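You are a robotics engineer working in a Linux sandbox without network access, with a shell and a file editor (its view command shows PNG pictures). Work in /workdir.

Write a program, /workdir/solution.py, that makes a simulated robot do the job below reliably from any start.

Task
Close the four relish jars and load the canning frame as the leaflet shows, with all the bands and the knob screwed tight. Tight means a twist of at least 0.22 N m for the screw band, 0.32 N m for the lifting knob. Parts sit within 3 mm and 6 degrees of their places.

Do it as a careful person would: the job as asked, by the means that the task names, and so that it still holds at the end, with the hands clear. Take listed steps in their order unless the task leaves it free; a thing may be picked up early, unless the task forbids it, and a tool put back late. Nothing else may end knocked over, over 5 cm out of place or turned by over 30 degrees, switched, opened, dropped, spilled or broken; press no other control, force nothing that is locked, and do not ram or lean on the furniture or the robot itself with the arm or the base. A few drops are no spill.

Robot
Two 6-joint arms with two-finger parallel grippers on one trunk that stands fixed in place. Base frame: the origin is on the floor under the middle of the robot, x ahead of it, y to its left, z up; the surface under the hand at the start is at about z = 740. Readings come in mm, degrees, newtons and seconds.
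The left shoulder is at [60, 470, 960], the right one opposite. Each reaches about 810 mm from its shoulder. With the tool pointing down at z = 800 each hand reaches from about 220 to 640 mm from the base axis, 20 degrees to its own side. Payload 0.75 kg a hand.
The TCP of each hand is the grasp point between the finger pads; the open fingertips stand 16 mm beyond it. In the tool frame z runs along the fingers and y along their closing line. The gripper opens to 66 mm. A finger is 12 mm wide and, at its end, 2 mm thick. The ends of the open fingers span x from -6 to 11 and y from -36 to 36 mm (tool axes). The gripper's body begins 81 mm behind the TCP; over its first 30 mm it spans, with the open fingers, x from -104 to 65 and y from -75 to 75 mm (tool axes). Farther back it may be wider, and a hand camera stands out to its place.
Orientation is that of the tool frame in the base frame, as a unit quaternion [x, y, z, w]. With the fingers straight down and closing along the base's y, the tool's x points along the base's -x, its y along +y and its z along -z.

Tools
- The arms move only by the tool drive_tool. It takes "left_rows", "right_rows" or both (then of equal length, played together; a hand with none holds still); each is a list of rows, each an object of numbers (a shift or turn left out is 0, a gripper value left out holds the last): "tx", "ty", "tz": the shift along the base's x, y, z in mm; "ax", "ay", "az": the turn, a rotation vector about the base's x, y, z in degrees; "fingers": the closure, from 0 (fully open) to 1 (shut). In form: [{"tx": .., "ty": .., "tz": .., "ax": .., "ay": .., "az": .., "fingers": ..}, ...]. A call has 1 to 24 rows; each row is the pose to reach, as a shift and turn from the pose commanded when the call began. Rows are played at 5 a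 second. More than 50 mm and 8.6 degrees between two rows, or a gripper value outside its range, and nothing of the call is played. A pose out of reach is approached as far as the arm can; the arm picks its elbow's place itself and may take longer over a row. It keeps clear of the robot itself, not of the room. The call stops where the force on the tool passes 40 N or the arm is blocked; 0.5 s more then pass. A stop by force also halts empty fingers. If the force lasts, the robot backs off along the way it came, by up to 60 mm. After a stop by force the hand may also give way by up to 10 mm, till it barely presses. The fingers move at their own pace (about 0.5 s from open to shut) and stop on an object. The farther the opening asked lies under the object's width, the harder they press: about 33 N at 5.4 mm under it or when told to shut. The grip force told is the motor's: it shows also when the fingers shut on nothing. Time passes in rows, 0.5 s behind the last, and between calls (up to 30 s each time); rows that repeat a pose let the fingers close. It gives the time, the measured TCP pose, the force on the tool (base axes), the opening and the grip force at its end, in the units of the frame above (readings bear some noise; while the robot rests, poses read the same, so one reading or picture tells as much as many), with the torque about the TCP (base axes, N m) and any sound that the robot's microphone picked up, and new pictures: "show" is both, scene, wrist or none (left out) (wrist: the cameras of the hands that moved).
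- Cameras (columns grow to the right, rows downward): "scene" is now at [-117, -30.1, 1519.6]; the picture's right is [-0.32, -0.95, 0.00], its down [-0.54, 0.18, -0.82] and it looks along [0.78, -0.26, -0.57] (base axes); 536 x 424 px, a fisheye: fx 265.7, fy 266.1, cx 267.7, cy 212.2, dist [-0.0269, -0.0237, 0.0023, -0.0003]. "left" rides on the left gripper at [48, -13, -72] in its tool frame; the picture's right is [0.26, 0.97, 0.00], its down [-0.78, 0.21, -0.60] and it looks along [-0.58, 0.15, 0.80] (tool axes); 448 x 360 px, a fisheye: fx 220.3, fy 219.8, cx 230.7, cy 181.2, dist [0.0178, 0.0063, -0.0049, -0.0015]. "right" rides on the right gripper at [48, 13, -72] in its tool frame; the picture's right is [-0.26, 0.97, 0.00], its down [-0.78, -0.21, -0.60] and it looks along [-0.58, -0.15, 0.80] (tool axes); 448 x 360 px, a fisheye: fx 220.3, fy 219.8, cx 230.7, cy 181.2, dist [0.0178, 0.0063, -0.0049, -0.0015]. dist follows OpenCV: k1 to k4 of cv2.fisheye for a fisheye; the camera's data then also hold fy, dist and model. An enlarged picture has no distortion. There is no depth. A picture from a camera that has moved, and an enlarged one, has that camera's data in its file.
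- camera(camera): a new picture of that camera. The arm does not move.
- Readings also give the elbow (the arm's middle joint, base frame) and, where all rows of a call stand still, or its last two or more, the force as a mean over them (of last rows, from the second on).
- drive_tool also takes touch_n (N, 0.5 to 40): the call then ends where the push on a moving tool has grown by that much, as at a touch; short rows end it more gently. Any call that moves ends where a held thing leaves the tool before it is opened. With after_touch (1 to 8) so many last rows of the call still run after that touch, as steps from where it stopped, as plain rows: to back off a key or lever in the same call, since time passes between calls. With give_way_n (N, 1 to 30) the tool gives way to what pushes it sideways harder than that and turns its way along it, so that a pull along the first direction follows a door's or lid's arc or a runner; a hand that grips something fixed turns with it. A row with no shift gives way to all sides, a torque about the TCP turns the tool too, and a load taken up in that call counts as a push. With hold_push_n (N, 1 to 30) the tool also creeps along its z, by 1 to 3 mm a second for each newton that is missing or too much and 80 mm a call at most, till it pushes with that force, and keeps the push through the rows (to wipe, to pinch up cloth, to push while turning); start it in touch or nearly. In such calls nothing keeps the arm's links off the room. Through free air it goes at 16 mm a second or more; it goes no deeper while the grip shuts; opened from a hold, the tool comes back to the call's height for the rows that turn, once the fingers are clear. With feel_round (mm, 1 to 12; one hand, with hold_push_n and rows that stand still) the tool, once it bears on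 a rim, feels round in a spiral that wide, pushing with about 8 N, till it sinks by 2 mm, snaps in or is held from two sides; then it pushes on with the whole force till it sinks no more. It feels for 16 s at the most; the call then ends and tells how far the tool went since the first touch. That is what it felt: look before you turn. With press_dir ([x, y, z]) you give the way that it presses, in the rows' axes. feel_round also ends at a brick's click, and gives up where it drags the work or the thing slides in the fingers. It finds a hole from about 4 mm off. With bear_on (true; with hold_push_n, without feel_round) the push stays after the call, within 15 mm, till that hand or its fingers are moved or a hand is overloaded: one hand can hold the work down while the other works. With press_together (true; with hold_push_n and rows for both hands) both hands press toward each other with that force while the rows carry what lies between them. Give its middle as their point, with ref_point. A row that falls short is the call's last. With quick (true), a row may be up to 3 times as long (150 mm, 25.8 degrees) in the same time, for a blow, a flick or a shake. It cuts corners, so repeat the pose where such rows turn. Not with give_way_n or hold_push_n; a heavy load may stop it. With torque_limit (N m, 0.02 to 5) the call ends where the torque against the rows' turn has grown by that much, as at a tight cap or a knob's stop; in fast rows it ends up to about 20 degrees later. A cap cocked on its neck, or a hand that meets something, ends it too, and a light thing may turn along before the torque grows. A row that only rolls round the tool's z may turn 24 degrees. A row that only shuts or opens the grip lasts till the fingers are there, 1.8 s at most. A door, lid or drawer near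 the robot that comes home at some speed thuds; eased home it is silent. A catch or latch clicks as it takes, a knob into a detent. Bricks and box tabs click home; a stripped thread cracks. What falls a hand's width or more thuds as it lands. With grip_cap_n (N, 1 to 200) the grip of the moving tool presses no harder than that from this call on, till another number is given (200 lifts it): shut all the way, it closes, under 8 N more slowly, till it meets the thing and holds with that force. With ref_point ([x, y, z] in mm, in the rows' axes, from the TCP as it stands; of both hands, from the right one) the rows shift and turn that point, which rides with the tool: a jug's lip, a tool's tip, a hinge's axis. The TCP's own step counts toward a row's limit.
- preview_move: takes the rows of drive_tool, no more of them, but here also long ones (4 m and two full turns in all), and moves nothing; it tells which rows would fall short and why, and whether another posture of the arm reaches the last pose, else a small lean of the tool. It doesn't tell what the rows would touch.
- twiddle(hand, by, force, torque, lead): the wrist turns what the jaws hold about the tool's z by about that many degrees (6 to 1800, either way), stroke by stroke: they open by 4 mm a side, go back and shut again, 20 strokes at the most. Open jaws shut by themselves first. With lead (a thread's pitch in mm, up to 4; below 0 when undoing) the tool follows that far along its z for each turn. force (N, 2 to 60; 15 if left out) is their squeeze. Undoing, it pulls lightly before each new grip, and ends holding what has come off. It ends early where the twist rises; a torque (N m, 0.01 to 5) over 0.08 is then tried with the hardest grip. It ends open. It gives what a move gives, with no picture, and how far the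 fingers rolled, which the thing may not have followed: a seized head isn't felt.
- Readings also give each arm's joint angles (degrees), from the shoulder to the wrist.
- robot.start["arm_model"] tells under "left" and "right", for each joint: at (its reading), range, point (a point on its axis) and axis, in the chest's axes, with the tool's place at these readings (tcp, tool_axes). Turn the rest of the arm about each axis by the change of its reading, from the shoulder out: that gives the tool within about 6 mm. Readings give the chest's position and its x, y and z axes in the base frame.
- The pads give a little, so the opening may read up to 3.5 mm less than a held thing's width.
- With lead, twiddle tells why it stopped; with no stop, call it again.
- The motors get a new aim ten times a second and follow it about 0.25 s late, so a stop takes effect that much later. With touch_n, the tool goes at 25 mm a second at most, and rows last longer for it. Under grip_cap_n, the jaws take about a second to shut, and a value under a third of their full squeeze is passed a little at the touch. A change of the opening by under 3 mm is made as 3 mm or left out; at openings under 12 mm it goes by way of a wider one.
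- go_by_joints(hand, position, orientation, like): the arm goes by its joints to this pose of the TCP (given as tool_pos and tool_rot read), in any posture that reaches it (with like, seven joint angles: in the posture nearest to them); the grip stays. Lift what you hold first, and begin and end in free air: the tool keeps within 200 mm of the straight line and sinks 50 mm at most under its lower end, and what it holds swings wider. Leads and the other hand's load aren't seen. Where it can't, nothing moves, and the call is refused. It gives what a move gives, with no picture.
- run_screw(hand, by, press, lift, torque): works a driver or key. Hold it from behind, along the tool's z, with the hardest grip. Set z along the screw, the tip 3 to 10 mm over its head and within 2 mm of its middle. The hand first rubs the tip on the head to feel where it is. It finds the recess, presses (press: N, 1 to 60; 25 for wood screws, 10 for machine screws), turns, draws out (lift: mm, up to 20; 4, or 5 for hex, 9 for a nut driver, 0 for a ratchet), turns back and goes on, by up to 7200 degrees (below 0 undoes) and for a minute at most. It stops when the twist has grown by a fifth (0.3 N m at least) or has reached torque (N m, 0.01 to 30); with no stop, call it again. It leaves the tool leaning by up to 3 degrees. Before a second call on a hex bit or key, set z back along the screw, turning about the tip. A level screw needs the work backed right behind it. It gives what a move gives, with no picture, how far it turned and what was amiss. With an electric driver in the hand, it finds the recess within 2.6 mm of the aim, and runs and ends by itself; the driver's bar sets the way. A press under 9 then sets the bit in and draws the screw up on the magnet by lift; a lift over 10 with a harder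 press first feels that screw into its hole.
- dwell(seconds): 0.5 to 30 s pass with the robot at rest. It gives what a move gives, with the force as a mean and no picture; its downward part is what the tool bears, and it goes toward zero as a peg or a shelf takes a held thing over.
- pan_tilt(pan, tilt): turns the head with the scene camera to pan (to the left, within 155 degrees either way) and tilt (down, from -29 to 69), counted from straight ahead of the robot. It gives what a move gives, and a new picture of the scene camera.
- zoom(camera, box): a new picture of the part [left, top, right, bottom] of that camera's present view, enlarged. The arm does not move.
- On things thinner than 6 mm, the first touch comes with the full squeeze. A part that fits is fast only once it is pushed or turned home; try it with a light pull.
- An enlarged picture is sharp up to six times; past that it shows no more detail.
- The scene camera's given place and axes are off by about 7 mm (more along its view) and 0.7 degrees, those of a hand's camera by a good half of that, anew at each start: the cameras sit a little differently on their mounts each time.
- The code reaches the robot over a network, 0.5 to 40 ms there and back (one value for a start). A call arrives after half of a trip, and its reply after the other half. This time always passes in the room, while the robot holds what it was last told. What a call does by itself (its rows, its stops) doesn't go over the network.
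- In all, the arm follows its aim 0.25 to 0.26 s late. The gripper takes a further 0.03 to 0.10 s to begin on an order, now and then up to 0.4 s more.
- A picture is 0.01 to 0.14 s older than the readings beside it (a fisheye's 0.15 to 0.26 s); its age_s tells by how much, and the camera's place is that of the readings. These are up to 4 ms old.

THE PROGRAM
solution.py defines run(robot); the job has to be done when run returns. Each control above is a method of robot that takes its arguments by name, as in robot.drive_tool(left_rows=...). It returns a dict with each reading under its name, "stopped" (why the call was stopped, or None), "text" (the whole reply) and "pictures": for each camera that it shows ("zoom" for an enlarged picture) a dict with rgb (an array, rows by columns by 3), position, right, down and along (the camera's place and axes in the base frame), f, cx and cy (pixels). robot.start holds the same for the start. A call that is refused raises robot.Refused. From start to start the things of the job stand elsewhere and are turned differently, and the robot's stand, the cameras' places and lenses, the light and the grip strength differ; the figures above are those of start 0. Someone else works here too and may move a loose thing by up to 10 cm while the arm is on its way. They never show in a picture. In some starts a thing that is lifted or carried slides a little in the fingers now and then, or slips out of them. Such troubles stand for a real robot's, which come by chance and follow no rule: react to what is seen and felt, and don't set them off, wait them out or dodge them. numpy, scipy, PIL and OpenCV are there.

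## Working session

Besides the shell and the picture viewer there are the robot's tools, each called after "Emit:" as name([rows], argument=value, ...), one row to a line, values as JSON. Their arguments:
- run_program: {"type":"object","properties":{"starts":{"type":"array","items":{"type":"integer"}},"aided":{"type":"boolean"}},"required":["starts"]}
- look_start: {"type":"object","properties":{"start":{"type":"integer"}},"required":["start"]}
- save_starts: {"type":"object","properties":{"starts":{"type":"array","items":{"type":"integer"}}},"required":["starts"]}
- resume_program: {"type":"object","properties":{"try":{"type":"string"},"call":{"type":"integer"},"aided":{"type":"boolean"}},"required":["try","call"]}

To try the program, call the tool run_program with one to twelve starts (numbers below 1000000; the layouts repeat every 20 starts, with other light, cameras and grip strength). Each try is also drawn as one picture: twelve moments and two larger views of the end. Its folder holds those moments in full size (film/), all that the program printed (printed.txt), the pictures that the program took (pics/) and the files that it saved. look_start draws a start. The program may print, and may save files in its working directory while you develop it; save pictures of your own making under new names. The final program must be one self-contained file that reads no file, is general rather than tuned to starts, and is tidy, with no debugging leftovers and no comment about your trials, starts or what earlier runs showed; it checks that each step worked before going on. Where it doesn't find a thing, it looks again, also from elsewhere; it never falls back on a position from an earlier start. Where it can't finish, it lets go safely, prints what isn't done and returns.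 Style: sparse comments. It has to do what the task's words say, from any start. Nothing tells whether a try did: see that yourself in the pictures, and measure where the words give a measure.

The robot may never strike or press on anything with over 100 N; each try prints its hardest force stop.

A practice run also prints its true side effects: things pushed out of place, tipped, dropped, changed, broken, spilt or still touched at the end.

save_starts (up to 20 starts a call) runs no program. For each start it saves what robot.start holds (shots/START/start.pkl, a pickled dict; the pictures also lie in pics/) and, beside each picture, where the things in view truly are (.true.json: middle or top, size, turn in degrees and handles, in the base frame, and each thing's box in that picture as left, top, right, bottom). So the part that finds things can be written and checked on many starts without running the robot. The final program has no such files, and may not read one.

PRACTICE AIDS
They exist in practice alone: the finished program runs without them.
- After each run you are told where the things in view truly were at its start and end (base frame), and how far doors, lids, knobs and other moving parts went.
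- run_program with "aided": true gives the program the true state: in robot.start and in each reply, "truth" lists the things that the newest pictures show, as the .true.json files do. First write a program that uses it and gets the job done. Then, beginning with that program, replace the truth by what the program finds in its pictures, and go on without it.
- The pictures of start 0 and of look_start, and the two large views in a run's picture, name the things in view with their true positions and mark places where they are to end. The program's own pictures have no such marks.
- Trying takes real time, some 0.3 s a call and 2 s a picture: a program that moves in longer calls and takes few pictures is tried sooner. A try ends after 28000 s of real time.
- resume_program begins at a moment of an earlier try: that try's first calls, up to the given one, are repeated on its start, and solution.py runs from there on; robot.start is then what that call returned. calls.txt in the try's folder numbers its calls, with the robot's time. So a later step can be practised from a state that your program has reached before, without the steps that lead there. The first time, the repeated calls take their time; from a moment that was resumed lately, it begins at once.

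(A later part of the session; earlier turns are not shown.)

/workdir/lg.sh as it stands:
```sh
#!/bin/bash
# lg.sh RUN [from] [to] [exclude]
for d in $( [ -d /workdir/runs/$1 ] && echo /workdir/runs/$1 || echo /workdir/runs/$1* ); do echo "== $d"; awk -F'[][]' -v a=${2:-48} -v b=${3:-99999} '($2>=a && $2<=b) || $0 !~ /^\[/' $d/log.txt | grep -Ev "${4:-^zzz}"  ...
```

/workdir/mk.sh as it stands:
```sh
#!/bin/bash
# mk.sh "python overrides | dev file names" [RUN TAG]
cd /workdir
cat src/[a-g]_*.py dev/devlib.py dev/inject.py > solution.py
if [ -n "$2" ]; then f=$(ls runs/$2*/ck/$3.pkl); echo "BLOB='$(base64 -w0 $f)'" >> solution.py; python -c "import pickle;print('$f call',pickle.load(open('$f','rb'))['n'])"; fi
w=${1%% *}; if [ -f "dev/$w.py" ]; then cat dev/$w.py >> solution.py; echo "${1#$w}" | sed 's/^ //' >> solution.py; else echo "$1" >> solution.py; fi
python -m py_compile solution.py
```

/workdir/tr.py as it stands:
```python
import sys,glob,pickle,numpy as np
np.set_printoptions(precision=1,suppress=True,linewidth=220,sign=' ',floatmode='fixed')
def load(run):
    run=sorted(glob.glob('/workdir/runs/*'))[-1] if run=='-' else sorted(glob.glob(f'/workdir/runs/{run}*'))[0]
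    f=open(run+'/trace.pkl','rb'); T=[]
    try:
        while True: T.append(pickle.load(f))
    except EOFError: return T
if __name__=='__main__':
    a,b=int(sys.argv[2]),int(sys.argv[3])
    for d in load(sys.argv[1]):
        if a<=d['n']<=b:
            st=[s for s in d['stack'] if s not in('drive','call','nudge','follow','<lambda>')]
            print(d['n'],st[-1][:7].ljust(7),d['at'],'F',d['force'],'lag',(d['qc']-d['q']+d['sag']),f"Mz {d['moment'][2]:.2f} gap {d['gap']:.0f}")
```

```bash
cd /workdir && export OMP_NUM_THREADS=1 && python tr.py 080_start161 446 457 | cut -c1-200; python tr.py 080_start161 808 823 | cut -c1-200;  python tr.py 080_start161 610 617 | cut -c1-200; ./lg.sh 080_start161 996 1130 'JUDGE|^ |peck|home| m ' | cut -c1-150 | head -30
```

```text
447 move_ne [ 482.4  379.8  838.9] F [ 4.2 -0.3 -0.6] lag [ 0.0 -1.3  0.7  0.1 -0.2  0.2] Mz 0.02 gap 42
448 settle  [ 480.8  379.5  839.2] F [ 1.4 -0.1 -0.7] lag [ 0.3 -0.3  0.4 -0.1  0.2  0.3] Mz -0.01 gap 42
449 settle  [ 480.7  379.1  839.1] F [ 2.8 -0.8 -0.2] lag [ 0.3 -0.3  0.5 -0.1  0.2  0.2] Mz -0.02 gap 42
450 settle  [ 478.9  380.2  839.0] F [ 1.4  0.0 -0.6] lag [ 0.2 -0.3  0.5  0.1 -0.2  0.3] Mz 0.00 gap 42
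451 settle  [ 479.4  378.5  839.2] F [ 1.0  0.2 -0.1] lag [ 0.2 -0.3  0.5 -0.0 -0.6  0.2] Mz -0.02 gap 42
452 settle  [ 481.0  377.8  839.4] F [ 2.5 -0.7 -0.2] lag [-0.3 -0.2  0.4  0.1 -0.2 -0.1] Mz 0.04 gap 42
453 settle  [ 480.4  379.8  838.9] F [ 1.6 -0.5 -0.5] lag [-0.1 -0.2  0.3 -0.1  0.3  0.1] Mz -0.02 gap 42
454 lower   [ 480.3  380.7  832.7] F [ 0.9  0.0  1.6] lag [ 0.3  1.1  0.5 -0.2 -0.2  0.2] Mz 0.03 gap 42
455 lower   [ 479.9  379.6  826.2] F [ 1.0  0.2  1.6] lag [ 0.2  1.1  0.5 -0.2 -0.2  0.0] Mz -0.01 gap 42
456 lower   [ 480.8  380.1  822.9] F [-0.1 -0.3 -0.2] lag [ 0.0  1.2  0.4  0.0  0.0  0.0] Mz -0.01 gap 42
809 bring   [ 477.5  380.9  836.2] F [-0.3 -0.5  1.7] lag [-0.3  1.5  0.1  0.7  0.1 -0.7] Mz -0.04 gap 45
811 move    [ 477.6  380.7  831.1] F [-2.9 -0.4  0.9] lag [-0.2  1.3 -0.4  0.6 -0.3 -0.5] Mz -0.02 gap 45
812 settle  [ 479.9  380.9  828.7] F [-0.4  0.4  0.9] lag [ 0.1  1.3  0.2  0.1 -0.1 -0.1] Mz -0.02 gap 45
813 settle  [ 477.6  381.1  825.4] F [ 0.6 -0.9  0.8] lag [-0.1  1.3  0.0  0.8  0.4 -1.0] Mz -0.04 gap 45
814 settle  [ 478.2  379.8  825.9] F [-3.4  0.7 -0.5] lag [ 0.2  0.3 -0.2 -0.5 -0.2  0.7] Mz 0.02 gap 45
815 settle  [ 478.6  380.9  826.0] F [-0.7  0.6 -0.2] lag [-0.2  0.4 -0.2  0.5  0.1 -0.6] Mz -0.01 gap 45
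816 settle  [ 479.2  379.2  826.5] F [ 0.8 -0.2  0.2] lag [-0.1  0.4 -0.2  0.0  0.3  0.0] Mz -0.03 gap 45
817 settle  [ 478.8  379.8  826.3] F [-0.9  0.6 -0.2] lag [-0.5  0.4 -0.2  0.5  0.6 -0.6] Mz 0.04 gap 45
818 settle  [ 476.5  380.7  825.6] F [-3.1  0.3 -0.6] lag [-0.3  0.4 -0.1  0.2 -0.1 -0.0] Mz -0.01 gap 45
819 settle  [ 478.8  381.5  826.3] F [-1.1  1.2  0.2] lag [ 0.0  0.4 -0.0  0.4 -0.5 -0.4] Mz -0.07 gap 45
820 lower   [ 482.0  380.9  823.4] F [-0.1  0.2  6.1] lag [ 0.1  1.2  0.3 -0.4  0.2  0.6] Mz -0.03 gap 45
821 lower   [ 481.4  381.0  823.2] F [-0.3  1.3  8.5] lag [-0.1  1.7  0.4  0.1  0.7  0.0] Mz 0.05 gap 45
822 load    [ 481.1  380.9  823.2] F [-2.7 -0.4  2.1] lag [-0.1  0.9 -0.1 -0.0 -0.0  0.1] Mz 0.00 gap 45
823 set_fin [ 482.3  381.1  823.6] F [-0.9 -0.2 -1.4] lag [ 0.0 -0.1 -0.3 -0.4 -0.0  0.6] Mz -0.05 gap 58
611 settle  [ 449.1 -150.9  765.0] F [-0.2 -0.1 -0.1] lag [-0.2 -0.0  0.7  0.1 -0.3 -0.1] Mz -0.01 gap 22
612 lower   [ 448.1 -152.2  754.3] F [ 0.9  0.2  1.5] lag [-0.0  0.8  0.8 -0.1 -0.3  0.2] Mz 0.03 gap 22
613 lower   [ 447.8 -152.2  750.4] F [ 0.9  0.9  1.3] lag [ 0.1  1.0  0.7 -0.1 -0.5  0.0] Mz -0.02 gap 22
614 lower   [ 449.0 -150.9  748.4] F [-0.2 -0.9  8.0] lag [-0.1  1.1  0.4 -0.0 -0.3  0.2] Mz 0.05 gap 21
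615 lower   [ 449.1 -150.8  748.3] F [-2.7 -3.0 15.6] lag [-0.0  1.5  0.3 -0.1 -0.2  0.3] Mz 0.06 gap 21
616 lower   [ 449.1 -150.9  748.4] F [-5.1 -4.7 12.9] lag [-0.0  1.9  0.2 -0.1 -0.4  0.3] Mz 0.07 gap 22
== /workdir/runs/080_start161
[996] TROUBLE the lid does not sit as it should ['check_lid', 'detach']
[1003] stock [1, 4, 4, 1, 4, 1, 4, 1]
[1003] fetch lid [555.8 366.2 820.2] left False G(-75,0,0,-148.00877170184697)
[1006] m lid 0.91 [0.1 1.3 0.3 0.1] err [4.7 4. 2.5] tilt 5/5
[1008] m lid 0.94 [0.1 0.1 -0. 0. ] err [4.9 4.1 2.4] tilt 5/5
[1015] at grasp lid G(-75,0,0,-148.00877170184697) [-0.5 0.7 -0.2] [-0.1 0.8 1. ]
[1018] grip lid 0.99 [-0.1 0.4 0.5 0. ] err [4.2 3.7 2.3] tilt 5/5 [2.9 0.9 22.2]
[1018] grip lid 0.99 [-0.1 0.4 0.6 0. ] err [4.2 3.7 2.4] tilt 5/5 [2.9 0.9 22.1]
[1025] set down lid [1.6 -0.9 2.4] [-3.7 1.2 7.3]
[1028] fetch lid [497.1 196.6 740. ] left True G(-45,0,0,-119.9403940070774)
[1030] m lid 0.93 [-0.7 0.3 1. 0.1] err [5.4 3.7 1. ]
[1032] m lid 0.95 [0. -0. 1.1 -0. ] err [5.4 3.7 1.1]
[1037] at grasp lid G(-45,0,0,-119.9403940070774) [-1.3 1. -0.2] [-2.8 2.2 1.1]
[1040] grip lid 1.00 [-0.7 0.2 1.6 0. ] err [4.6 4.3 0.7] tilt 1/0 [2. -0.4 21.2]
[1040] grip lid 1.00 [-0.7 0.2 1.7 -0. ] err [4.6 4.3 0.8] tilt 1/0 [2. -0.4 21.1]
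[1044] grip lid 1.00 [-0.5 0.1 0.5 0. ] err [3.5 3.7 2. ] tilt 1/2 [2.5 -0.2 20.8]
[1044] grip lid 1.00 [-0.6 0.1 0.5 0. ] err [3.5 3.7 2. ] tilt 1/2 [2.5 -0.2 20.7]
[1045] m jar 0.71 [-0.3 0. 1.4 0.2] err [3.6 3.5 0.9] | held 1.00 [0. 0. 0.2] err [3.5 3.7 2.1] tilt 1/2
[1047] m jar 0.71 [0.5 0.3 1.8 -0.5] err [4.1 3.8 1.3] | held 0.97 [0.3 0.1 -0.5] err [3.7 3.9 2. ]
[1058] lid down [0.6 -0. 5. ] [-1.1 0.6 9.7]
[1064] m lid 0.99 [0.5 -0.3 4.9 -1.8] err [4.4 4.3 2.9] tilt 3/5
[1064] m lid 0.99 [0.2 -0.1 4.9 -1.8] err [4.3 4.3 2.9] tilt 3/5
[1064] sits lid [-0.3 -0.2 2.6] [-1.9 -1.8]
[1071] touch [1.4 0.7 2.5] [1.3 -0.6 10. ]
[1074] m lid 1.00 [-0.2 -0.3 4. -0.2] err [3.4 3.4 3. ] tilt 2/3
[1074] m lid 0.99 [0.1 -0.1 1.4 0.7] err [3.4 3.4 3. ] tilt 2/3
[1074] sits lid [-0.1 0.1 1.8] [-1.7 -0.9]
[1081] touch [1.5 0.3 2.2] [1.9 0.5 11.9]
[1084] m lid 1.00 [0.5 -0. 3.9 0.2] err [2.9 4.3 2.9] tilt 2/3
```

```bash
cd /workdir && cp -r src tmp/src_082 && ./mk.sh "G['max']=16"
```

```text
(no output)
```

Emit:
run_program(starts=[166,170,171,173,174,175,176,178,181,182,188,197], aided=true)

```text
start 166: the program ran to its end; ended at 2171 s after 1716 calls; force stops 0; side effects: none; picture: runs/082_start166/film.png
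truly, at the start (base frame, mm): canning frame base middle [555.0, 20.0, 799.0], turned -90.0 degrees; jar spacer plate middle [544.0, 227.0, 765.0], turned 175.0 degrees; corn relish jar middle [636.0, 394.0, 778.0], turned -29.0 degrees; sealing ring middle [390.0, 213.0, 750.0], turned -89.0 degrees; jar lid middle [388.0, -134.0, 746.0], turned -91.0 degrees; corn relish jar middle [477.0, 398.0, 778.0], turned 1.0 degrees; sealing ring middle [375.0, 125.0, 750.0], turned -82.0 degrees; jar lid middle [362.0, -239.0, 746.0], turned -165.0 degrees; corn relish jar middle [411.0, 490.0, 778.0], turned 105.0 degrees; sealing ring middle [373.0, 51.0, 750.0], turned -86.0 degrees; jar lid middle [510.0, -285.0, 746.0], turned -144.0 degrees; corn relish jar middle [393.0, 302.0, 778.0], turned 44.0 degrees; sealing ring middle [370.0, -25.0, 750.0], turned -91.0 degrees; jar lid middle [401.0, -463.0, 746.0], turned -76.0 degrees; hold-down cross middle [575.0, -162.0, 749.0], turned -92.0 degrees; screw band middle [455.0, -115.0, 749.0], turned 90.0 degrees
truly, at the end (base frame, mm): canning frame base middle [495.0, 374.0, 799.0], turned -84.0 degrees; jar spacer plate middle [494.0, 374.0, 771.0], turned -174.0 degrees; corn relish jar middle [531.0, 420.0, 784.0], turned 164.0 degrees; sealing ring middle [540.0, 339.0, 820.0], turned 98.0 degrees; jar lid middle [541.0, 339.0, 822.0], turned 84.0 degrees; corn relish jar middle [450.0, 411.0, 784.0], turned 124.0 degrees; sealing ring middle [459.0, 330.0, 820.0], turned -142.0 degrees; jar lid middle [459.0, 330.0, 822.0], turned 26.0 degrees; corn relish jar middle [540.0, 339.0, 784.0], turned -123.0 degrees; jar lid middle [450.0, 411.0, 822.0], turned 18.0 degrees; corn relish jar middle [458.0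, 330.0, 784.0], turned -125.0 degrees; jar lid middle [532.0, 420.0, 822.0], turned 129.0 degrees; hold-down cross middle [495.0, 374.0, 839.0], turned -85.0 degrees; screw band middle [540.0, 339.0, 821.0], turned 143.0 degrees; screw band middle [458.0, 330.0, 821.0], turned -178.0 degrees; screw band middle [450.0, 411.0, 821.0], turned -100.0 degrees
569 trouble the lid is not where it was
last knob1 real 3721

start 170: the program ran to its end; ended at 2133 s after 1707 calls; force stops 0; side effects: none; picture: runs/082_start170/film.png
truly, at the start (base frame, mm): canning frame base middle [602.0, 86.0, 799.0], turned -97.0 degrees; jar spacer plate middle [597.0, 297.0, 765.0], turned -85.0 degrees; corn relish jar middle [653.0, 525.0, 778.0], turned -162.0 degrees; sealing ring middle [425.0, 265.0, 750.0], turned -90.0 degrees; jar lid middle [413.0, -45.0, 746.0], turned -108.0 degrees; corn relish jar middle [418.0, 443.0, 778.0], turned -24.0 degrees; sealing ring middle [423.0, 200.0, 750.0], turned -83.0 degrees; jar lid middle [714.0, -253.0, 746.0], turned 87.0 degrees; corn relish jar middle [551.0, 439.0, 778.0], turned 64.0 degrees; sealing ring middle [419.0, 123.0, 750.0], turned -88.0 degrees; jar lid middle [402.0, -279.0, 746.0], turned 154.0 degrees; corn relish jar middle [452.0, 335.0, 778.0], turned 9.0 degrees; sealing ring middle [406.0, 53.0, 748.0], turned -85.0 degrees; jar lid middle [636.0, -337.0, 746.0], turned 162.0 degrees; hold-down cross middle [637.0, -106.0, 749.0], turned -92.0 degrees; screw band middle [486.0, -72.0, 749.0], turned 88.0 degrees
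truly, at the end (base frame, mm): canning frame base middle [525.0, 411.0, 799.0], turned -95.0 degrees; jar spacer plate middle [524.0, 411.0, 771.0], turned -95.0 degrees; sealing ring middle [480.0, 375.0, 820.0], turned 65.0 degrees; jar lid middle [480.0, 374.0, 822.0], turned 91.0 degrees; corn relish jar middle [563.0, 367.0, 784.0], turned 116.0 degrees; sealing ring middle [487.0, 457.0, 820.0], turned -105.0 degrees; corn relish jar middle [487.0, 456.0, 784.0], turned -156.0 degrees; sealing ring middle [562.0, 367.0, 820.0], turned 138.0 degrees; jar lid middle [562.0, 367.0, 822.0], turned -10.0 degrees; corn relish jar middle [480.0, 374.0, 784.0], turned -178.0 degrees; sealing ring middle [569.0, 448.0, 820.0], turned 124.0 degrees; hold-down cross middle [525.0, 411.0, 839.0], turned -95.0 degrees; screw band middle [480.0, 374.0, 821.0], turned 155.0 degrees; screw band middle [487.0, 456.0, 821.0], turned 50.0 degrees; screw band middle [569.0, 448.0, 821.0], turned -70.0 degrees; screw band middle [563.0, 367.0, 821.0], turned -31.0 degrees
584 trouble the lid does not lie in the fingers as it should
723 trouble stopped in row 4 (left hand): the held thing left the tool; the commanded pose is now the measured one
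829 trouble the band is not where it was
last knob1 real 3677

start 171: the program ran to its end; ended at 2431 s after 1894 calls; force stops 0; side effects: none; picture: runs/082_start171/film.png
truly, at the start (base frame, mm): canning frame base middle [497.0, -33.0, 799.0], turned -91.0 degrees; jar spacer plate middle [494.0, 204.0, 765.0], turned -98.0 degrees; corn relish jar middle [599.0, 361.0, 778.0], turned 7.0 degrees; sealing ring middle [346.0, 191.0, 746.0], turned -85.0 degrees; jar lid middle [351.0, -257.0, 746.0], turned 1.0 degrees; corn relish jar middle [512.0, 387.0, 778.0], turned 40.0 degrees; sealing ring middle [305.0, 79.0, 748.0], turned -85.0 degrees; jar lid middle [308.0, -166.0, 746.0], turned 59.0 degrees; corn relish jar middle [349.0, 320.0, 778.0], turned 98.0 degrees; sealing ring middle [325.0, 2.0, 750.0], turned -92.0 degrees; jar lid middle [326.0, -511.0, 746.0], turned -37.0 degrees; corn relish jar middle [372.0, 407.0, 778.0], turned -90.0 degrees; sealing ring middle [302.0, -81.0, 747.0], turned -92.0 degrees; jar lid middle [540.0, -452.0, 746.0], turned -59.0 degrees; hold-down cross middle [530.0, -230.0, 749.0], turned -90.0 degrees; screw band middle [309.0, -384.0, 749.0], turned 157.0 degrees
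truly, at the end (base frame, mm): canning frame base middle [481.0, 328.0, 799.0], turned -102.0 degrees; jar spacer plate middle [481.0, 329.0, 771.0], turned -102.0 degrees; corn relish jar middle [529.0, 360.0, 784.0], turned -114.0 degrees; sealing ring middle [449.0, 377.0, 820.0], turned 61.0 degrees; jar lid middle [432.0, 297.0, 822.0], turned -169.0 degrees; corn relish jar middle [513.0, 278.0, 784.0], turned 179.0 degrees; sealing ring middle [431.0, 297.0, 820.0], turned 174.0 degrees; corn relish jar middle [449.0, 377.0, 784.0], turned -105.0 degrees; jar lid middle [514.0, 279.0, 822.0], turned 164.0 degrees; corn relish jar middle [432.0, 297.0, 784.0], turned 85.0 degrees; jar lid middle [529.0, 360.0, 822.0], turned 149.0 degrees; hold-down cross middle [481.0, 328.0, 839.0], turned -102.0 degrees; screw band middle [529.0, 360.0, 821.0], turned -73.0 degrees; screw band middle [432.0, 297.0, 821.0], turned -89.0 degrees; screw band middle [449.0, 377.0, 821.0], turned -152.0 degrees; screw band middle [513.0, 278.0, 821.0], turned 171.0 degrees
257 trouble the jar is not where it was
425 trouble the fingers missed the ring
451 trouble stopped in row 4 (left hand): the held thing left the tool; the commanded pose is now the measured one
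470 trouble the fingers missed the ring
495 trouble the fingers missed the ring
644 trouble stopped in row 2 (left hand): the held thing left the tool; the commanded pose is now the measured one
last knob1 real 3961

start 173: the program ran to its end; ended at 2411 s after 1926 calls; force stops 0; side effects: none; picture: runs/082_start173/film.png
truly, at the start (base frame, mm): canning frame base middle [563.0, -12.0, 799.0], turned -92.0 degrees; jar spacer plate middle [557.0, 235.0, 765.0], turned -79.0 degrees; corn relish jar middle [588.0, 433.0, 778.0], turned -67.0 degrees; sealing ring middle [416.0, 204.0, 742.0], turned -91.0 degrees; jar lid middle [326.0, -100.0, 746.0], turned -68.0 degrees; corn relish jar middle [679.0, 490.0, 778.0], turned -105.0 degrees; sealing ring middle [375.0, 137.0, 750.0], turned -90.0 degrees; jar lid middle [382.0, -179.0, 746.0], turned -73.0 degrees; corn relish jar middle [367.0, 491.0, 778.0], turned 114.0 degrees; sealing ring middle [375.0, 55.0, 750.0], turned -93.0 degrees; jar lid middle [424.0, -95.0, 746.0], turned -23.0 degrees; corn relish jar middle [363.0, 295.0, 778.0], turned 179.0 degrees; sealing ring middle [352.0, -27.0, 748.0], turned -97.0 degrees; jar lid middle [421.0, -451.0, 746.0], turned -51.0 degrees; hold-down cross middle [580.0, -180.0, 749.0], turned -90.0 degrees; screw band middle [590.0, -350.0, 749.0], turned -80.0 degrees
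truly, at the end (base frame, mm): canning frame base middle [505.0, 346.0, 799.0], turned -103.0 degrees; jar spacer plate middle [504.0, 346.0, 771.0], turned -102.0 degrees; corn relish jar middle [455.0, 315.0, 784.0], turned 83.0 degrees; sealing ring middle [553.0, 377.0, 820.0], turned 56.0 degrees; sealing ring middle [473.0, 396.0, 820.0], turned 47.0 degrees; jar lid middle [537.0, 297.0, 822.0], turned 102.0 degrees; corn relish jar middle [473.0, 396.0, 784.0], turned -119.0 degrees; sealing ring middle [456.0, 315.0, 820.0], turned 46.0 degrees; jar lid middle [473.0, 396.0, 822.0], turned 160.0 degrees; corn relish jar middle [537.0, 297.0, 784.0], turned -31.0 degrees; jar lid middle [554.0, 377.0, 822.0], turned 177.0 degrees; hold-down cross middle [505.0, 347.0, 839.0], turned -13.0 degrees; screw band middle [537.0, 297.0, 821.0], turned 15.0 degrees; screw band middle [473.0, 396.0, 821.0], turned -85.0 degrees; screw band middle [455.0, 315.0, 821.0], turned 167.0 degrees; screw band middle [554.0, 377.0, 821.0], turned 10.0 degrees
79 trouble the plate is not where it was
280 trouble the plate does not go in
709 trouble the ring is out of reach
last knob1 real 4011

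start 174: the program ran to its end; ended at 2253 s after 1774 calls; force stops 0; side effects: none; picture: runs/082_start174/film.png
truly, at the start (base frame, mm): canning frame base middle [468.0, -80.0, 799.0], turned 0.0 degrees; jar spacer plate middle [490.0, 124.0, 765.0], turned -94.0 degrees; corn relish jar middle [597.0, 274.0, 778.0], turned 43.0 degrees; sealing ring middle [330.0, 102.0, 750.0], turned -88.0 degrees; jar lid middle [312.0, -288.0, 746.0], turned -6.0 degrees; corn relish jar middle [341.0, 358.0, 778.0], turned 94.0 degrees; sealing ring middle [325.0, 37.0, 750.0], turned -90.0 degrees; jar lid middle [484.0, -398.0, 746.0], turned -88.0 degrees; corn relish jar middle [310.0, 195.0, 778.0], turned -71.0 degrees; sealing ring middle [306.0, -51.0, 749.0], turned -90.0 degrees; jar lid middle [296.0, -371.0, 746.0], turned -169.0 degrees; corn relish jar middle [585.0, 394.0, 778.0], turned 98.0 degrees; sealing ring middle [301.0, -144.0, 746.0], turned -96.0 degrees; jar lid middle [324.0, -525.0, 746.0], turned 102.0 degrees; hold-down cross middle [530.0, -288.0, 749.0], turned -92.0 degrees; screw band middle [407.0, -222.0, 749.0], turned 75.0 degrees
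truly, at the end (base frame, mm): canning frame base middle [463.0, 328.0, 799.0], turned -2.0 degrees; jar spacer plate middle [462.0, 329.0, 771.0], turned -93.0 degrees; corn relish jar middle [503.0, 287.0, 784.0], turned -134.0 degrees; sealing ring middle [424.0, 373.0, 820.0], turned 90.0 degrees; corn relish jar middle [424.0, 373.0, 784.0], turned -157.0 degrees; sealing ring middle [420.0, 291.0, 820.0], turned 17.0 degrees; jar lid middle [506.0, 367.0, 822.0], turned 17.0 degrees; corn relish jar middle [420.0, 291.0, 784.0], turned 117.0 degrees; sealing ring middle [506.0, 368.0, 820.0], turned -74.0 degrees; corn relish jar middle [506.0, 368.0, 784.0], turned -117.0 degrees; jar lid middle [503.0, 287.0, 822.0], turned -24.0 degrees; hold-down cross middle [463.0, 328.0, 839.0], turned -3.0 degrees; screw band middle [424.0, 373.0, 821.0], turned 141.0 degrees; screw band middle [420.0, 291.0, 821.0], turned 109.0 degrees; screw band middle [506.0, 368.0, 821.0], turned -123.0 degrees; screw band middle [503.0, 287.0, 821.0], turned 18.0 degrees
319 trouble the fingers missed the ring
415 trouble the fingers missed the ring
last knob1 real 3911

start 175: the program ran to its end; ended at 2452 s after 1893 calls; force stops 0; side effects: none; picture: runs/082_start175/film.png
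truly, at the start (base frame, mm): canning frame base middle [558.0, 29.0, 799.0], turned -3.0 degrees; jar spacer plate middle [612.0, 235.0, 765.0], turned -90.0 degrees; corn relish jar middle [700.0, 447.0, 778.0], turned 152.0 degrees; sealing ring middle [477.0, 267.0, 742.0], turned -108.0 degrees; jar lid middle [412.0, -85.0, 746.0], turned -159.0 degrees; corn relish jar middle [589.0, 387.0, 778.0], turned 171.0 degrees; sealing ring middle [407.0, 137.0, 749.0], turned -86.0 degrees; jar lid middle [432.0, -167.0, 746.0], turned -2.0 degrees; corn relish jar middle [441.0, 459.0, 778.0], turned -57.0 degrees; sealing ring middle [425.0, 59.0, 750.0], turned -90.0 degrees; jar lid middle [398.0, -257.0, 746.0], turned 1.0 degrees; corn relish jar middle [469.0, 351.0, 778.0], turned 117.0 degrees; sealing ring middle [421.0, -10.0, 750.0], turned -92.0 degrees; jar lid middle [473.0, -462.0, 746.0], turned 159.0 degrees; hold-down cross middle [617.0, -159.0, 749.0], turned -86.0 degrees; screw band middle [505.0, -115.0, 749.0], turned 90.0 degrees
truly, at the end (base frame, mm): canning frame base middle [525.0, 449.0, 799.0], turned -6.0 degrees; jar spacer plate middle [525.0, 450.0, 771.0], turned -96.0 degrees; sealing ring middle [562.0, 406.0, 820.0], turned 50.0 degrees; jar lid middle [562.0, 405.0, 822.0], turned 27.0 degrees; corn relish jar middle [480.0, 413.0, 784.0], turned -67.0 degrees; sealing ring middle [480.0, 413.0, 820.0], turned 89.0 degrees; jar lid middle [480.0, 413.0, 822.0], turned 135.0 degrees; corn relish jar middle [562.0, 405.0, 784.0], turned -137.0 degrees; sealing ring middle [570.0, 487.0, 820.0], turned 58.0 degrees; jar lid middle [570.0, 487.0, 822.0], turned -100.0 degrees; corn relish jar middle [488.0, 494.0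, 784.0], turned -114.0 degrees; sealing ring middle [488.0, 494.0, 820.0], turned 33.0 degrees; jar lid middle [487.0, 494.0, 822.0], turned 25.0 degrees; hold-down cross middle [525.0, 450.0, 839.0], turned -6.0 degrees; screw band middle [562.0, 405.0, 821.0], turned 143.0 degrees; screw band middle [480.0, 413.0, 821.0], turned 153.0 degrees
151 trouble stopped in row 7 (left hand): the held thing left the tool; the commanded pose is now the measured one
169 trouble the jar is not where it was
392 trouble stopped in row 12 (left hand): the held thing left the tool; the commanded pose is now the measured one
last knob1 real 4110

start 176: the program ran to its end; ended at 2580 s after 2074 calls; force stops 0; side effects: none; picture: runs/082_start176/film.png
truly, at the start (base frame, mm): canning frame base middle [516.0, -1.0, 799.0], turned 89.0 degrees; jar spacer plate middle [562.0, 185.0, 765.0], turned -90.0 degrees; corn relish jar middle [591.0, 322.0, 778.0], turned -99.0 degrees; sealing ring middle [385.0, 212.0, 746.0], turned -98.0 degrees; jar lid middle [445.0, -133.0, 746.0], turned 161.0 degrees; corn relish jar middle [660.0, 447.0, 778.0], turned -143.0 degrees; sealing ring middle [375.0, 87.0, 750.0], turned -90.0 degrees; jar lid middle [474.0, -507.0, 746.0], turned -73.0 degrees; corn relish jar middle [503.0, 421.0, 778.0], turned 153.0 degrees; sealing ring middle [354.0, 17.0, 748.0], turned -93.0 degrees; jar lid middle [358.0, -341.0, 746.0], turned -102.0 degrees; corn relish jar middle [414.0, 326.0, 778.0], turned -133.0 degrees; sealing ring middle [373.0, -66.0, 750.0], turned -95.0 degrees; jar lid middle [345.0, -261.0, 746.0], turned -175.0 degrees; hold-down cross middle [580.0, -230.0, 749.0], turned -90.0 degrees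; screw band middle [353.0, -155.0, 749.0], turned 112.0 degrees
truly, at the end (base frame, mm): canning frame base middle [511.0, 352.0, 799.0], turned 82.0 degrees; jar spacer plate middle [510.0, 352.0, 771.0], turned -98.0 degrees; corn relish jar middle [464.0, 317.0, 784.0], turned 44.0 degrees; sealing ring middle [476.0, 400.0, 820.0], turned 95.0 degrees; jar lid middle [476.0, 400.0, 822.0], turned -39.0 degrees; corn relish jar middle [557.0, 387.0, 784.0], turned 110.0 degrees; sealing ring middle [546.0, 306.0, 820.0], turned 102.0 degrees; jar lid middle [557.0, 387.0, 822.0], turned 130.0 degrees; corn relish jar middle [546.0, 305.0, 784.0], turned -66.0 degrees; jar lid middle [464.0, 317.0, 822.0], turned 53.0 degrees; corn relish jar middle [476.0, 399.0, 784.0], turned 0.0 degrees; sealing ring middle [557.0, 388.0, 820.0], turned 9.0 degrees; jar lid middle [546.0, 306.0, 822.0], turned -21.0 degrees; hold-down cross middle [511.0, 352.0, 839.0], turned -98.0 degrees; screw band middle [476.0, 399.0, 821.0], turned 174.0 degrees; screw band middle [557.0, 387.0, 821.0], turned -106.0 degrees
127 trouble the plate does not sit as it should
216 trouble stopped in row 21 (left hand): the held thing left the tool; the commanded pose is now the measured one
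last knob1 real 4558

start 178: the program ran to its end; ended at 2441 s after 1938 calls; force stops 0; side effects: none; picture: runs/082_start178/film.png
truly, at the start (base frame, mm): canning frame base middle [567.0, -32.0, 799.0], turned -87.0 degrees; jar spacer plate middle [580.0, 192.0, 765.0], turned 115.0 degrees; corn relish jar middle [743.0, 244.0, 778.0], turned -1.0 degrees; sealing ring middle [425.0, 165.0, 750.0], turned -90.0 degrees; jar lid middle [406.0, -282.0, 746.0], turned -119.0 degrees; corn relish jar middle [559.0, 394.0, 778.0], turned -73.0 degrees; sealing ring middle [404.0, 92.0, 748.0], turned -95.0 degrees; jar lid middle [400.0, -189.0, 746.0], turned -60.0 degrees; corn relish jar middle [703.0, 435.0, 778.0], turned -170.0 degrees; sealing ring middle [425.0, 9.0, 750.0], turned -90.0 degrees; jar lid middle [529.0, -365.0, 746.0], turned -109.0 degrees; corn relish jar middle [452.0, 395.0, 778.0], turned -117.0 degrees; sealing ring middle [409.0, -95.0, 746.0], turned -80.0 degrees; jar lid middle [549.0, -516.0, 746.0], turned 84.0 degrees; hold-down cross middle [629.0, -225.0, 749.0], turned -92.0 degrees; screw band middle [501.0, -165.0, 749.0], turned 87.0 degrees
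truly, at the end (base frame, mm): canning frame base middle [521.0, 327.0, 799.0], turned -82.0 degrees; jar spacer plate middle [521.0, 328.0, 771.0], turned 98.0 degrees; sealing ring middle [475.0, 362.0, 820.0], turned 130.0 degrees; jar lid middle [487.0, 282.0, 822.0], turned 21.0 degrees; corn relish jar middle [486.0, 282.0, 784.0], turned 106.0 degrees; sealing ring middle [486.0, 282.0, 820.0], turned -11.0 degrees; jar lid middle [475.0, 362.0, 822.0], turned 101.0 degrees; corn relish jar middle [567.0, 292.0, 784.0], turned -30.0 degrees; sealing ring middle [567.0, 292.0, 820.0], turned 29.0 degrees; jar lid middle [566.0, 292.0, 822.0], turned 83.0 degrees; corn relish jar middle [475.0, 362.0, 784.0], turned 60.0 degrees; sealing ring middle [557.0, 374.0, 820.0], turned 96.0 degrees; hold-down cross middle [522.0, 327.0, 839.0], turned -83.0 degrees; screw band middle [475.0, 362.0, 821.0], turned 169.0 degrees; screw band middle [486.0, 282.0, 821.0], turned 169.0 degrees; screw band middle [567.0, 292.0, 821.0], turned 170.0 degrees
130 trouble the plate does not sit as it should
183 trouble the plate does not sit as it should
last knob1 real 4010

start 181: the program ran to its end; ended at 2825 s after 2116 calls; force stops 0; side effects: none; picture: runs/082_start181/film.png
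truly, at the start (base frame, mm): canning frame base middle [569.0, -65.0, 799.0], turned 173.0 degrees; jar spacer plate middle [606.0, 143.0, 765.0], turned -91.0 degrees; corn relish jar middle [685.0, 301.0, 778.0], turned 83.0 degrees; sealing ring middle [453.0, 145.0, 746.0], turned -110.0 degrees; jar lid middle [406.0, -210.0, 746.0], turned 161.0 degrees; corn relish jar middle [556.0, 288.0, 778.0], turned 78.0 degrees; sealing ring middle [404.0, 22.0, 748.0], turned -88.0 degrees; jar lid middle [602.0, -497.0, 746.0], turned 77.0 degrees; corn relish jar middle [557.0, 378.0, 778.0], turned 162.0 degrees; sealing ring middle [419.0, -42.0, 750.0], turned -90.0 degrees; jar lid middle [404.0, -369.0, 746.0], turned -84.0 degrees; corn relish jar middle [461.0, 252.0, 778.0], turned 85.0 degrees; sealing ring middle [426.0, -136.0, 747.0], turned -87.0 degrees; jar lid middle [474.0, -460.0, 746.0], turned -26.0 degrees; hold-down cross middle [628.0, -252.0, 749.0], turned -96.0 degrees; screw band middle [508.0, -225.0, 749.0], turned 78.0 degrees
truly, at the end (base frame, mm): canning frame base middle [503.0, 325.0, 799.0], turned 167.0 degrees; jar spacer plate middle [503.0, 325.0, 771.0], turned -103.0 degrees; corn relish jar middle [552.0, 356.0, 784.0], turned -120.0 degrees; sealing ring middle [472.0, 375.0, 820.0], turned 37.0 degrees; jar lid middle [472.0, 374.0, 822.0], turned -1.0 degrees; corn relish jar middle [454.0, 294.0, 784.0], turned -141.0 degrees; sealing ring middle [553.0, 356.0, 820.0], turned 12.0 degrees; jar lid middle [454.0, 293.0, 822.0], turned -85.0 degrees; corn relish jar middle [535.0, 275.0, 784.0], turned -28.0 degrees; sealing ring middle [535.0, 275.0, 820.0], turned 102.0 degrees; jar lid middle [553.0, 356.0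, 822.0], turned 161.0 degrees; corn relish jar middle [472.0, 374.0, 784.0], turned -120.0 degrees; sealing ring middle [454.0, 294.0, 820.0], turned -80.0 degrees; jar lid middle [535.0, 275.0, 822.0], turned -142.0 degrees; hold-down cross middle [503.0, 325.0, 839.0], turned -103.0 degrees; screw band middle [472.0, 374.0, 821.0], turned -175.0 degrees
123 trouble the plate does not sit as it should
599 trouble the fingers met something above the ring
621 trouble the fingers met something above the ring
644 trouble the fingers met something above the ring
668 trouble the fingers met something above the ring
692 trouble the fingers met something above the ring
715 trouble the fingers met something above the ring
737 trouble the fingers met something above the ring
759 trouble the fingers met something above the ring
last knob1 real 4392

start 182: the program ran to its end; ended at 2294 s after 1760 calls; force stops 0; side effects: none; picture: runs/082_start182/film.png
truly, at the start (base frame, mm): canning frame base middle [556.0, -20.0, 799.0], turned -95.0 degrees; jar spacer plate middle [578.0, 177.0, 765.0], turned -83.0 degrees; corn relish jar middle [726.0, 340.0, 778.0], turned 140.0 degrees; sealing ring middle [430.0, 224.0, 742.0], turned -100.0 degrees; jar lid middle [406.0, -493.0, 746.0], turned -99.0 degrees; corn relish jar middle [494.0, 443.0, 778.0], turned 149.0 degrees; sealing ring middle [425.0, 87.0, 750.0], turned -90.0 degrees; jar lid middle [526.0, -505.0, 746.0], turned 17.0 degrees; corn relish jar middle [603.0, 322.0, 778.0], turned -8.0 degrees; sealing ring middle [425.0, 9.0, 750.0], turned -90.0 degrees; jar lid middle [439.0, -377.0, 746.0], turned 67.0 degrees; corn relish jar middle [417.0, 334.0, 778.0], turned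 -170.0 degrees; sealing ring middle [423.0, -65.0, 750.0], turned -84.0 degrees; jar lid middle [490.0, -254.0, 746.0], turned 4.0 degrees; hold-down cross middle [630.0, -230.0, 749.0], turned -90.0 degrees; screw band middle [403.0, -171.0, 749.0], turned -19.0 degrees
truly, at the end (base frame, mm): canning frame base middle [512.0, 379.0, 799.0], turned -91.0 degrees; jar spacer plate middle [512.0, 379.0, 771.0], turned -90.0 degrees; sealing ring middle [553.0, 337.0, 820.0], turned 62.0 degrees; jar lid middle [469.0, 338.0, 822.0], turned 146.0 degrees; corn relish jar middle [553.0, 337.0, 784.0], turned 53.0 degrees; sealing ring middle [472.0, 421.0, 820.0], turned 34.0 degrees; jar lid middle [554.0, 419.0, 822.0], turned -100.0 degrees; corn relish jar middle [469.0, 338.0, 784.0], turned 163.0 degrees; sealing ring middle [469.0, 338.0, 820.0], turned 23.0 degrees; jar lid middle [472.0, 421.0, 822.0], turned -34.0 degrees; corn relish jar middle [472.0, 421.0, 784.0], turned -18.0 degrees; sealing ring middle [553.0, 419.0, 820.0], turned 179.0 degrees; jar lid middle [553.0, 337.0, 822.0], turned -146.0 degrees; hold-down cross middle [512.0, 379.0, 839.0], turned -90.0 degrees; screw band middle [553.0, 337.0, 821.0], turned 31.0 degrees; screw band middle [472.0, 421.0, 821.0], turned -3.0 degrees
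last knob1 real 3838

start 188: the program ran to its end; ended at 2498 s after 1926 calls; force stops 0; side effects: none; picture: runs/082_start188/film.png
truly, at the start (base frame, mm): canning frame base middle [591.0, -68.0, 799.0], turned -86.0 degrees; jar spacer plate middle [576.0, 154.0, 765.0], turned -79.0 degrees; corn relish jar middle [487.0, 307.0, 778.0], turned 37.0 degrees; sealing ring middle [424.0, 157.0, 747.0], turned -89.0 degrees; jar lid middle [430.0, -292.0, 746.0], turned -80.0 degrees; corn relish jar middle [636.0, 338.0, 778.0], turned -53.0 degrees; sealing ring middle [427.0, 46.0, 750.0], turned -94.0 degrees; jar lid middle [485.0, -410.0, 746.0], turned 166.0 degrees; corn relish jar middle [733.0, 304.0, 778.0], turned 26.0 degrees; sealing ring middle [425.0, -41.0, 750.0], turned -90.0 degrees; jar lid middle [393.0, -395.0, 746.0], turned 54.0 degrees; corn relish jar middle [400.0, 301.0, 778.0], turned -172.0 degrees; sealing ring middle [405.0, -137.0, 746.0], turned -91.0 degrees; jar lid middle [619.0, -577.0, 746.0], turned -69.0 degrees; hold-down cross middle [624.0, -258.0, 749.0], turned -83.0 degrees; screw band middle [503.0, -221.0, 749.0], turned 94.0 degrees
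truly, at the end (base frame, mm): canning frame base middle [503.0, 326.0, 799.0], turned -88.0 degrees; jar spacer plate middle [503.0, 326.0, 771.0], turned -178.0 degrees; corn relish jar middle [461.0, 367.0, 784.0], turned -171.0 degrees; sealing ring middle [464.0, 283.0, 820.0], turned 99.0 degrees; jar lid middle [464.0, 283.0, 822.0], turned 152.0 degrees; corn relish jar middle [545.0, 287.0, 784.0], turned 33.0 degrees; sealing ring middle [545.0, 287.0, 820.0], turned 104.0 degrees; jar lid middle [461.0, 367.0, 822.0], turned 27.0 degrees; sealing ring middle [460.0, 367.0, 820.0], turned 56.0 degrees; jar lid middle [545.0, 287.0, 822.0], turned -45.0 degrees; corn relish jar middle [464.0, 283.0, 784.0], turned 25.0 degrees; sealing ring middle [543.0, 368.0, 820.0], turned 122.0 degrees; hold-down cross middle [504.0, 326.0, 839.0], turned -88.0 degrees; screw band middle [464.0, 283.0, 821.0], turned -178.0 degrees; screw band middle [543.0, 368.0, 821.0], turned -3.0 degrees; screw band middle [545.0, 287.0, 821.0], turned -100.0 degrees
last knob1 real 4012

start 197: the program ran to its end; ended at 2340 s after 1797 calls; force stops 0; side effects: none; picture: runs/082_start197/film.png
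truly, at the start (base frame, mm): canning frame base middle [611.0, -22.0, 799.0], turned -88.0 degrees; jar spacer plate middle [581.0, 173.0, 765.0], turned -6.0 degrees; corn relish jar middle [490.0, 315.0, 778.0], turned -94.0 degrees; sealing ring middle [407.0, 167.0, 749.0], turned -91.0 degrees; jar lid middle [497.0, -221.0, 746.0], turned -85.0 degrees; corn relish jar middle [735.0, 312.0, 778.0], turned 172.0 degrees; sealing ring middle [445.0, 86.0, 748.0], turned -84.0 degrees; jar lid middle [405.0, -146.0, 746.0], turned -128.0 degrees; corn relish jar middle [575.0, 330.0, 778.0], turned -178.0 degrees; sealing ring middle [442.0, 19.0, 749.0], turned -91.0 degrees; jar lid middle [402.0, -317.0, 746.0], turned -62.0 degrees; corn relish jar middle [388.0, 306.0, 778.0], turned 71.0 degrees; sealing ring middle [445.0, -65.0, 748.0], turned -84.0 degrees; jar lid middle [404.0, -490.0, 746.0], turned 94.0 degrees; hold-down cross middle [630.0, -230.0, 749.0], turned -90.0 degrees; screw band middle [713.0, -397.0, 749.0], turned 31.0 degrees
truly, at the end (base frame, mm): canning frame base middle [520.0, 344.0, 799.0], turned -86.0 degrees; jar spacer plate middle [519.0, 344.0, 771.0], turned -87.0 degrees; corn relish jar middle [476.0, 383.0, 784.0], turned 56.0 degrees; sealing ring middle [563.0, 307.0, 820.0], turned 97.0 degrees; jar lid middle [475.0, 383.0, 822.0], turned 86.0 degrees; sealing ring middle [476.0, 383.0, 820.0], turned -1.0 degrees; jar lid middle [563.0, 306.0, 822.0], turned 57.0 degrees; corn relish jar middle [481.0, 300.0, 784.0], turned 10.0 degrees; sealing ring middle [557.0, 388.0, 820.0], turned 174.0 degrees; jar lid middle [557.0, 388.0, 822.0], turned 82.0 degrees; corn relish jar middle [563.0, 307.0, 784.0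], turned -125.0 degrees; sealing ring middle [481.0, 300.0, 820.0], turned 95.0 degrees; jar lid middle [481.0, 300.0, 822.0], turned -112.0 degrees; hold-down cross middle [519.0, 344.0, 839.0], turned -86.0 degrees; screw band middle [476.0, 383.0, 821.0], turned 154.0 degrees; screw band middle [481.0, 300.0, 821.0], turned -5.0 degrees
last knob1 real 3879
```

```bash
cd /workdir; for r in runs/082_start*; do echo "$r $(grep "\] tight" $r/log.txt | awk '{printf "%s ",$3}') | $(grep JUDGE $r/log.txt | tail -1 | cut -c1-210)"; done
```

```text
runs/082_start166 0.33 0.33 0.33 0.33 0.07 0.07 0.06 0.92  | [1716] JUDGE jars/base 1.1 0.5 1.5 1.2 | jars/plate 1.1 1.2 1.8 1.2 | plate 1.0 z771.0 t0 y0 | cross 0.0 z839.0 t0 y-1 | ring 1.0/z820.0/t0 0.0/z820.0/t0 1.0/z820.0/t0 | lid 1.0/z822.0/t0 0.0/z822.0/t0 1.0/z822
runs/082_start170 0.35 0.36 0.33 0.33 0.04 0.04 0.06 0.69  | [1707] JUDGE jars/base 0.5 0.8 0.9 0.6 | jars/plate 0.6 1.8 0.6 0.5 | plate 1.0 z771.0 t0 y0 | cross 0.0 z839.0 t0 y0 | ring 0.0/z820.0/t0 1.0/z820.0/t0 1.0/z820.0/t0 1.0/z820.0/t0 | lid 0.0/z822.0/t0 1.0/z822.
runs/082_start171 0.33 0.34 0.33 0.33 0.12 0.06 0.09 0.63  | [1894] JUDGE jars/base 0.8 1.4 0.6 0.7 | jars/plate 0.9 2.4 0.8 0.6 | plate 1.0 z771.0 t0 y0 | cross 0.0 z839.0 t0 y0 | ring 1.4/z820.0/t0 0.0/z820.0/t0 1.0/z820.0/t0 | lid 0.0/z822.0/t0 1.4/z822.0/t0 0.0/z822.
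runs/082_start173 0.34 0.38 0.36 0.35 0.09 0.08 0.09 0.96  | [1926] JUDGE jars/base 0.9 0.3 1.5 1.3 | jars/plate 0.7 1.5 1.5 1.5 | plate 1.0 z771.0 t0 y1 | cross 1.0 z839.0 t0 y0 | ring 1.0/z820.0/t0 1.0/z820.0/t0 0.0/z820.0/t0 | lid 0.0/z822.0/t0 0.0/z822.0/t0 0.0/z822.
runs/082_start174 0.31 0.33 0.26 0.3 0.33 0.03 0.01 0.05 0.64  | [1774] JUDGE jars/base 1.5 2.7 2.6 0.7 | jars/plate 2.5 1.2 1.4 0.9 | plate 1.4 z771.0 t0 y-1 | cross 0.0 z839.0 t0 y-1 | ring 0.0/z820.0/t0 0.0/z820.0/t0 0.0/z820.0/t0 0.0/z820.0/t0 | lid 0.0/z822.0/t0 0.0/z82
runs/082_start175 0.33 0.34 0.33 0.33 0.02 0.05 0.02 0.71  | [1893] JUDGE jars/base 1.8 0.5 1.2 0.5 | jars/plate 1.1 0.5 0.5 1.2 | plate 1.0 z771.0 t0 y0 | cross 1.0 z839.0 t0 y0 | ring 1.0/z820.0/t0 0.0/z820.0/t0 1.0/z820.0/t0 0.0/z820.0/t0 | lid 1.0/z822.0/t0 0.0/z822.
runs/082_start176 0.29 0.32 0.3 0.26 0.31 0.28 0.29 0.06 0.04 0.07 0.82  | [2074] JUDGE jars/base 0.7 0.3 0.7 0.7 | jars/plate 0.3 0.7 1.3 1.1 | plate 1.0 z771.0 t0 y0 | cross 0.0 z839.0 t0 y0 | ring 1.0/z820.0/t0 1.0/z820.0/t0 1.0/z820.0/t0 | lid 0.0/z822.0/t0 0.0/z822.0/t0 1.0/z822.
runs/082_start178 0.32 0.33 0.37 0.32 0.06 0.05 0.06 0.91  | [1938] JUDGE jars/base 1.3 1.3 0.3 0.3 | jars/plate 1.1 0.3 1.1 0.9 | plate 1.0 z771.0 t0 y0 | cross 1.0 z839.0 t0 y-1 | ring 0.0/z820.0/t0 0.0/z820.0/t0 0.0/z820.0/t0 0.0/z820.0/t0 | lid 0.0/z822.0/t0 1.0/z822
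runs/082_start181 0.32 0.33 0.33 0.33 0.08 0.03 0.07 0.77  | [2116] JUDGE jars/base 0.3 0.3 1.5 0.3 | jars/plate 0.3 0.3 1.5 0.3 | plate 0.0 z771.0 t0 y0 | cross 0.0 z839.0 t0 y0 | ring 1.0/z820.0/t0 0.0/z820.0/t0 0.0/z820.0/t0 1.0/z820.0/t0 | lid 1.0/z822.0/t0 1.0/z822.
runs/082_start182 0.37 0.32 0.34 0.33 0.07 0.04 0.06 0.83  | [1760] JUDGE jars/base 0.4 0.8 1.5 0.4 | jars/plate 1.4 1.0 2.0 1.4 | plate 0.0 z771.0 t0 y1 | cross 0.0 z839.0 t0 y1 | ring 1.0/z820.0/t0 0.0/z820.0/t0 0.0/z820.0/t0 0.0/z820.0/t0 | lid 0.0/z822.0/t0 0.0/z822.
runs/082_start188 0.33 0.36 0.34 0.35 0.04 0.04 0.02 0.85  | [1926] JUDGE jars/base 1.5 0.7 0.6 0.8 | jars/plate 1.5 0.7 0.6 0.8 | plate 0.0 z771.0 t0 y0 | cross 1.0 z839.0 t0 y0 | ring 1.0/z820.0/t0 0.0/z820.0/t0 0.0/z820.0/t0 0.0/z820.0/t0 | lid 0.0/z822.0/t0 0.0/z822.
runs/082_start197 0.34 0.33 0.35 0.33 0.06 0.03 0.05 0.62  | [1797] JUDGE jars/base 1.0 1.1 1.0 1.3 | jars/plate 0.2 1.2 1.2 2.0 | plate 1.0 z771.0 t0 y-1 | cross 1.0 z839.0 t0 y0 | ring 0.0/z820.0/t0 0.0/z820.0/t0 0.0/z820.0/t0 0.0/z820.0/t0 | lid 1.0/z822.0/t0 0.0/z822
```

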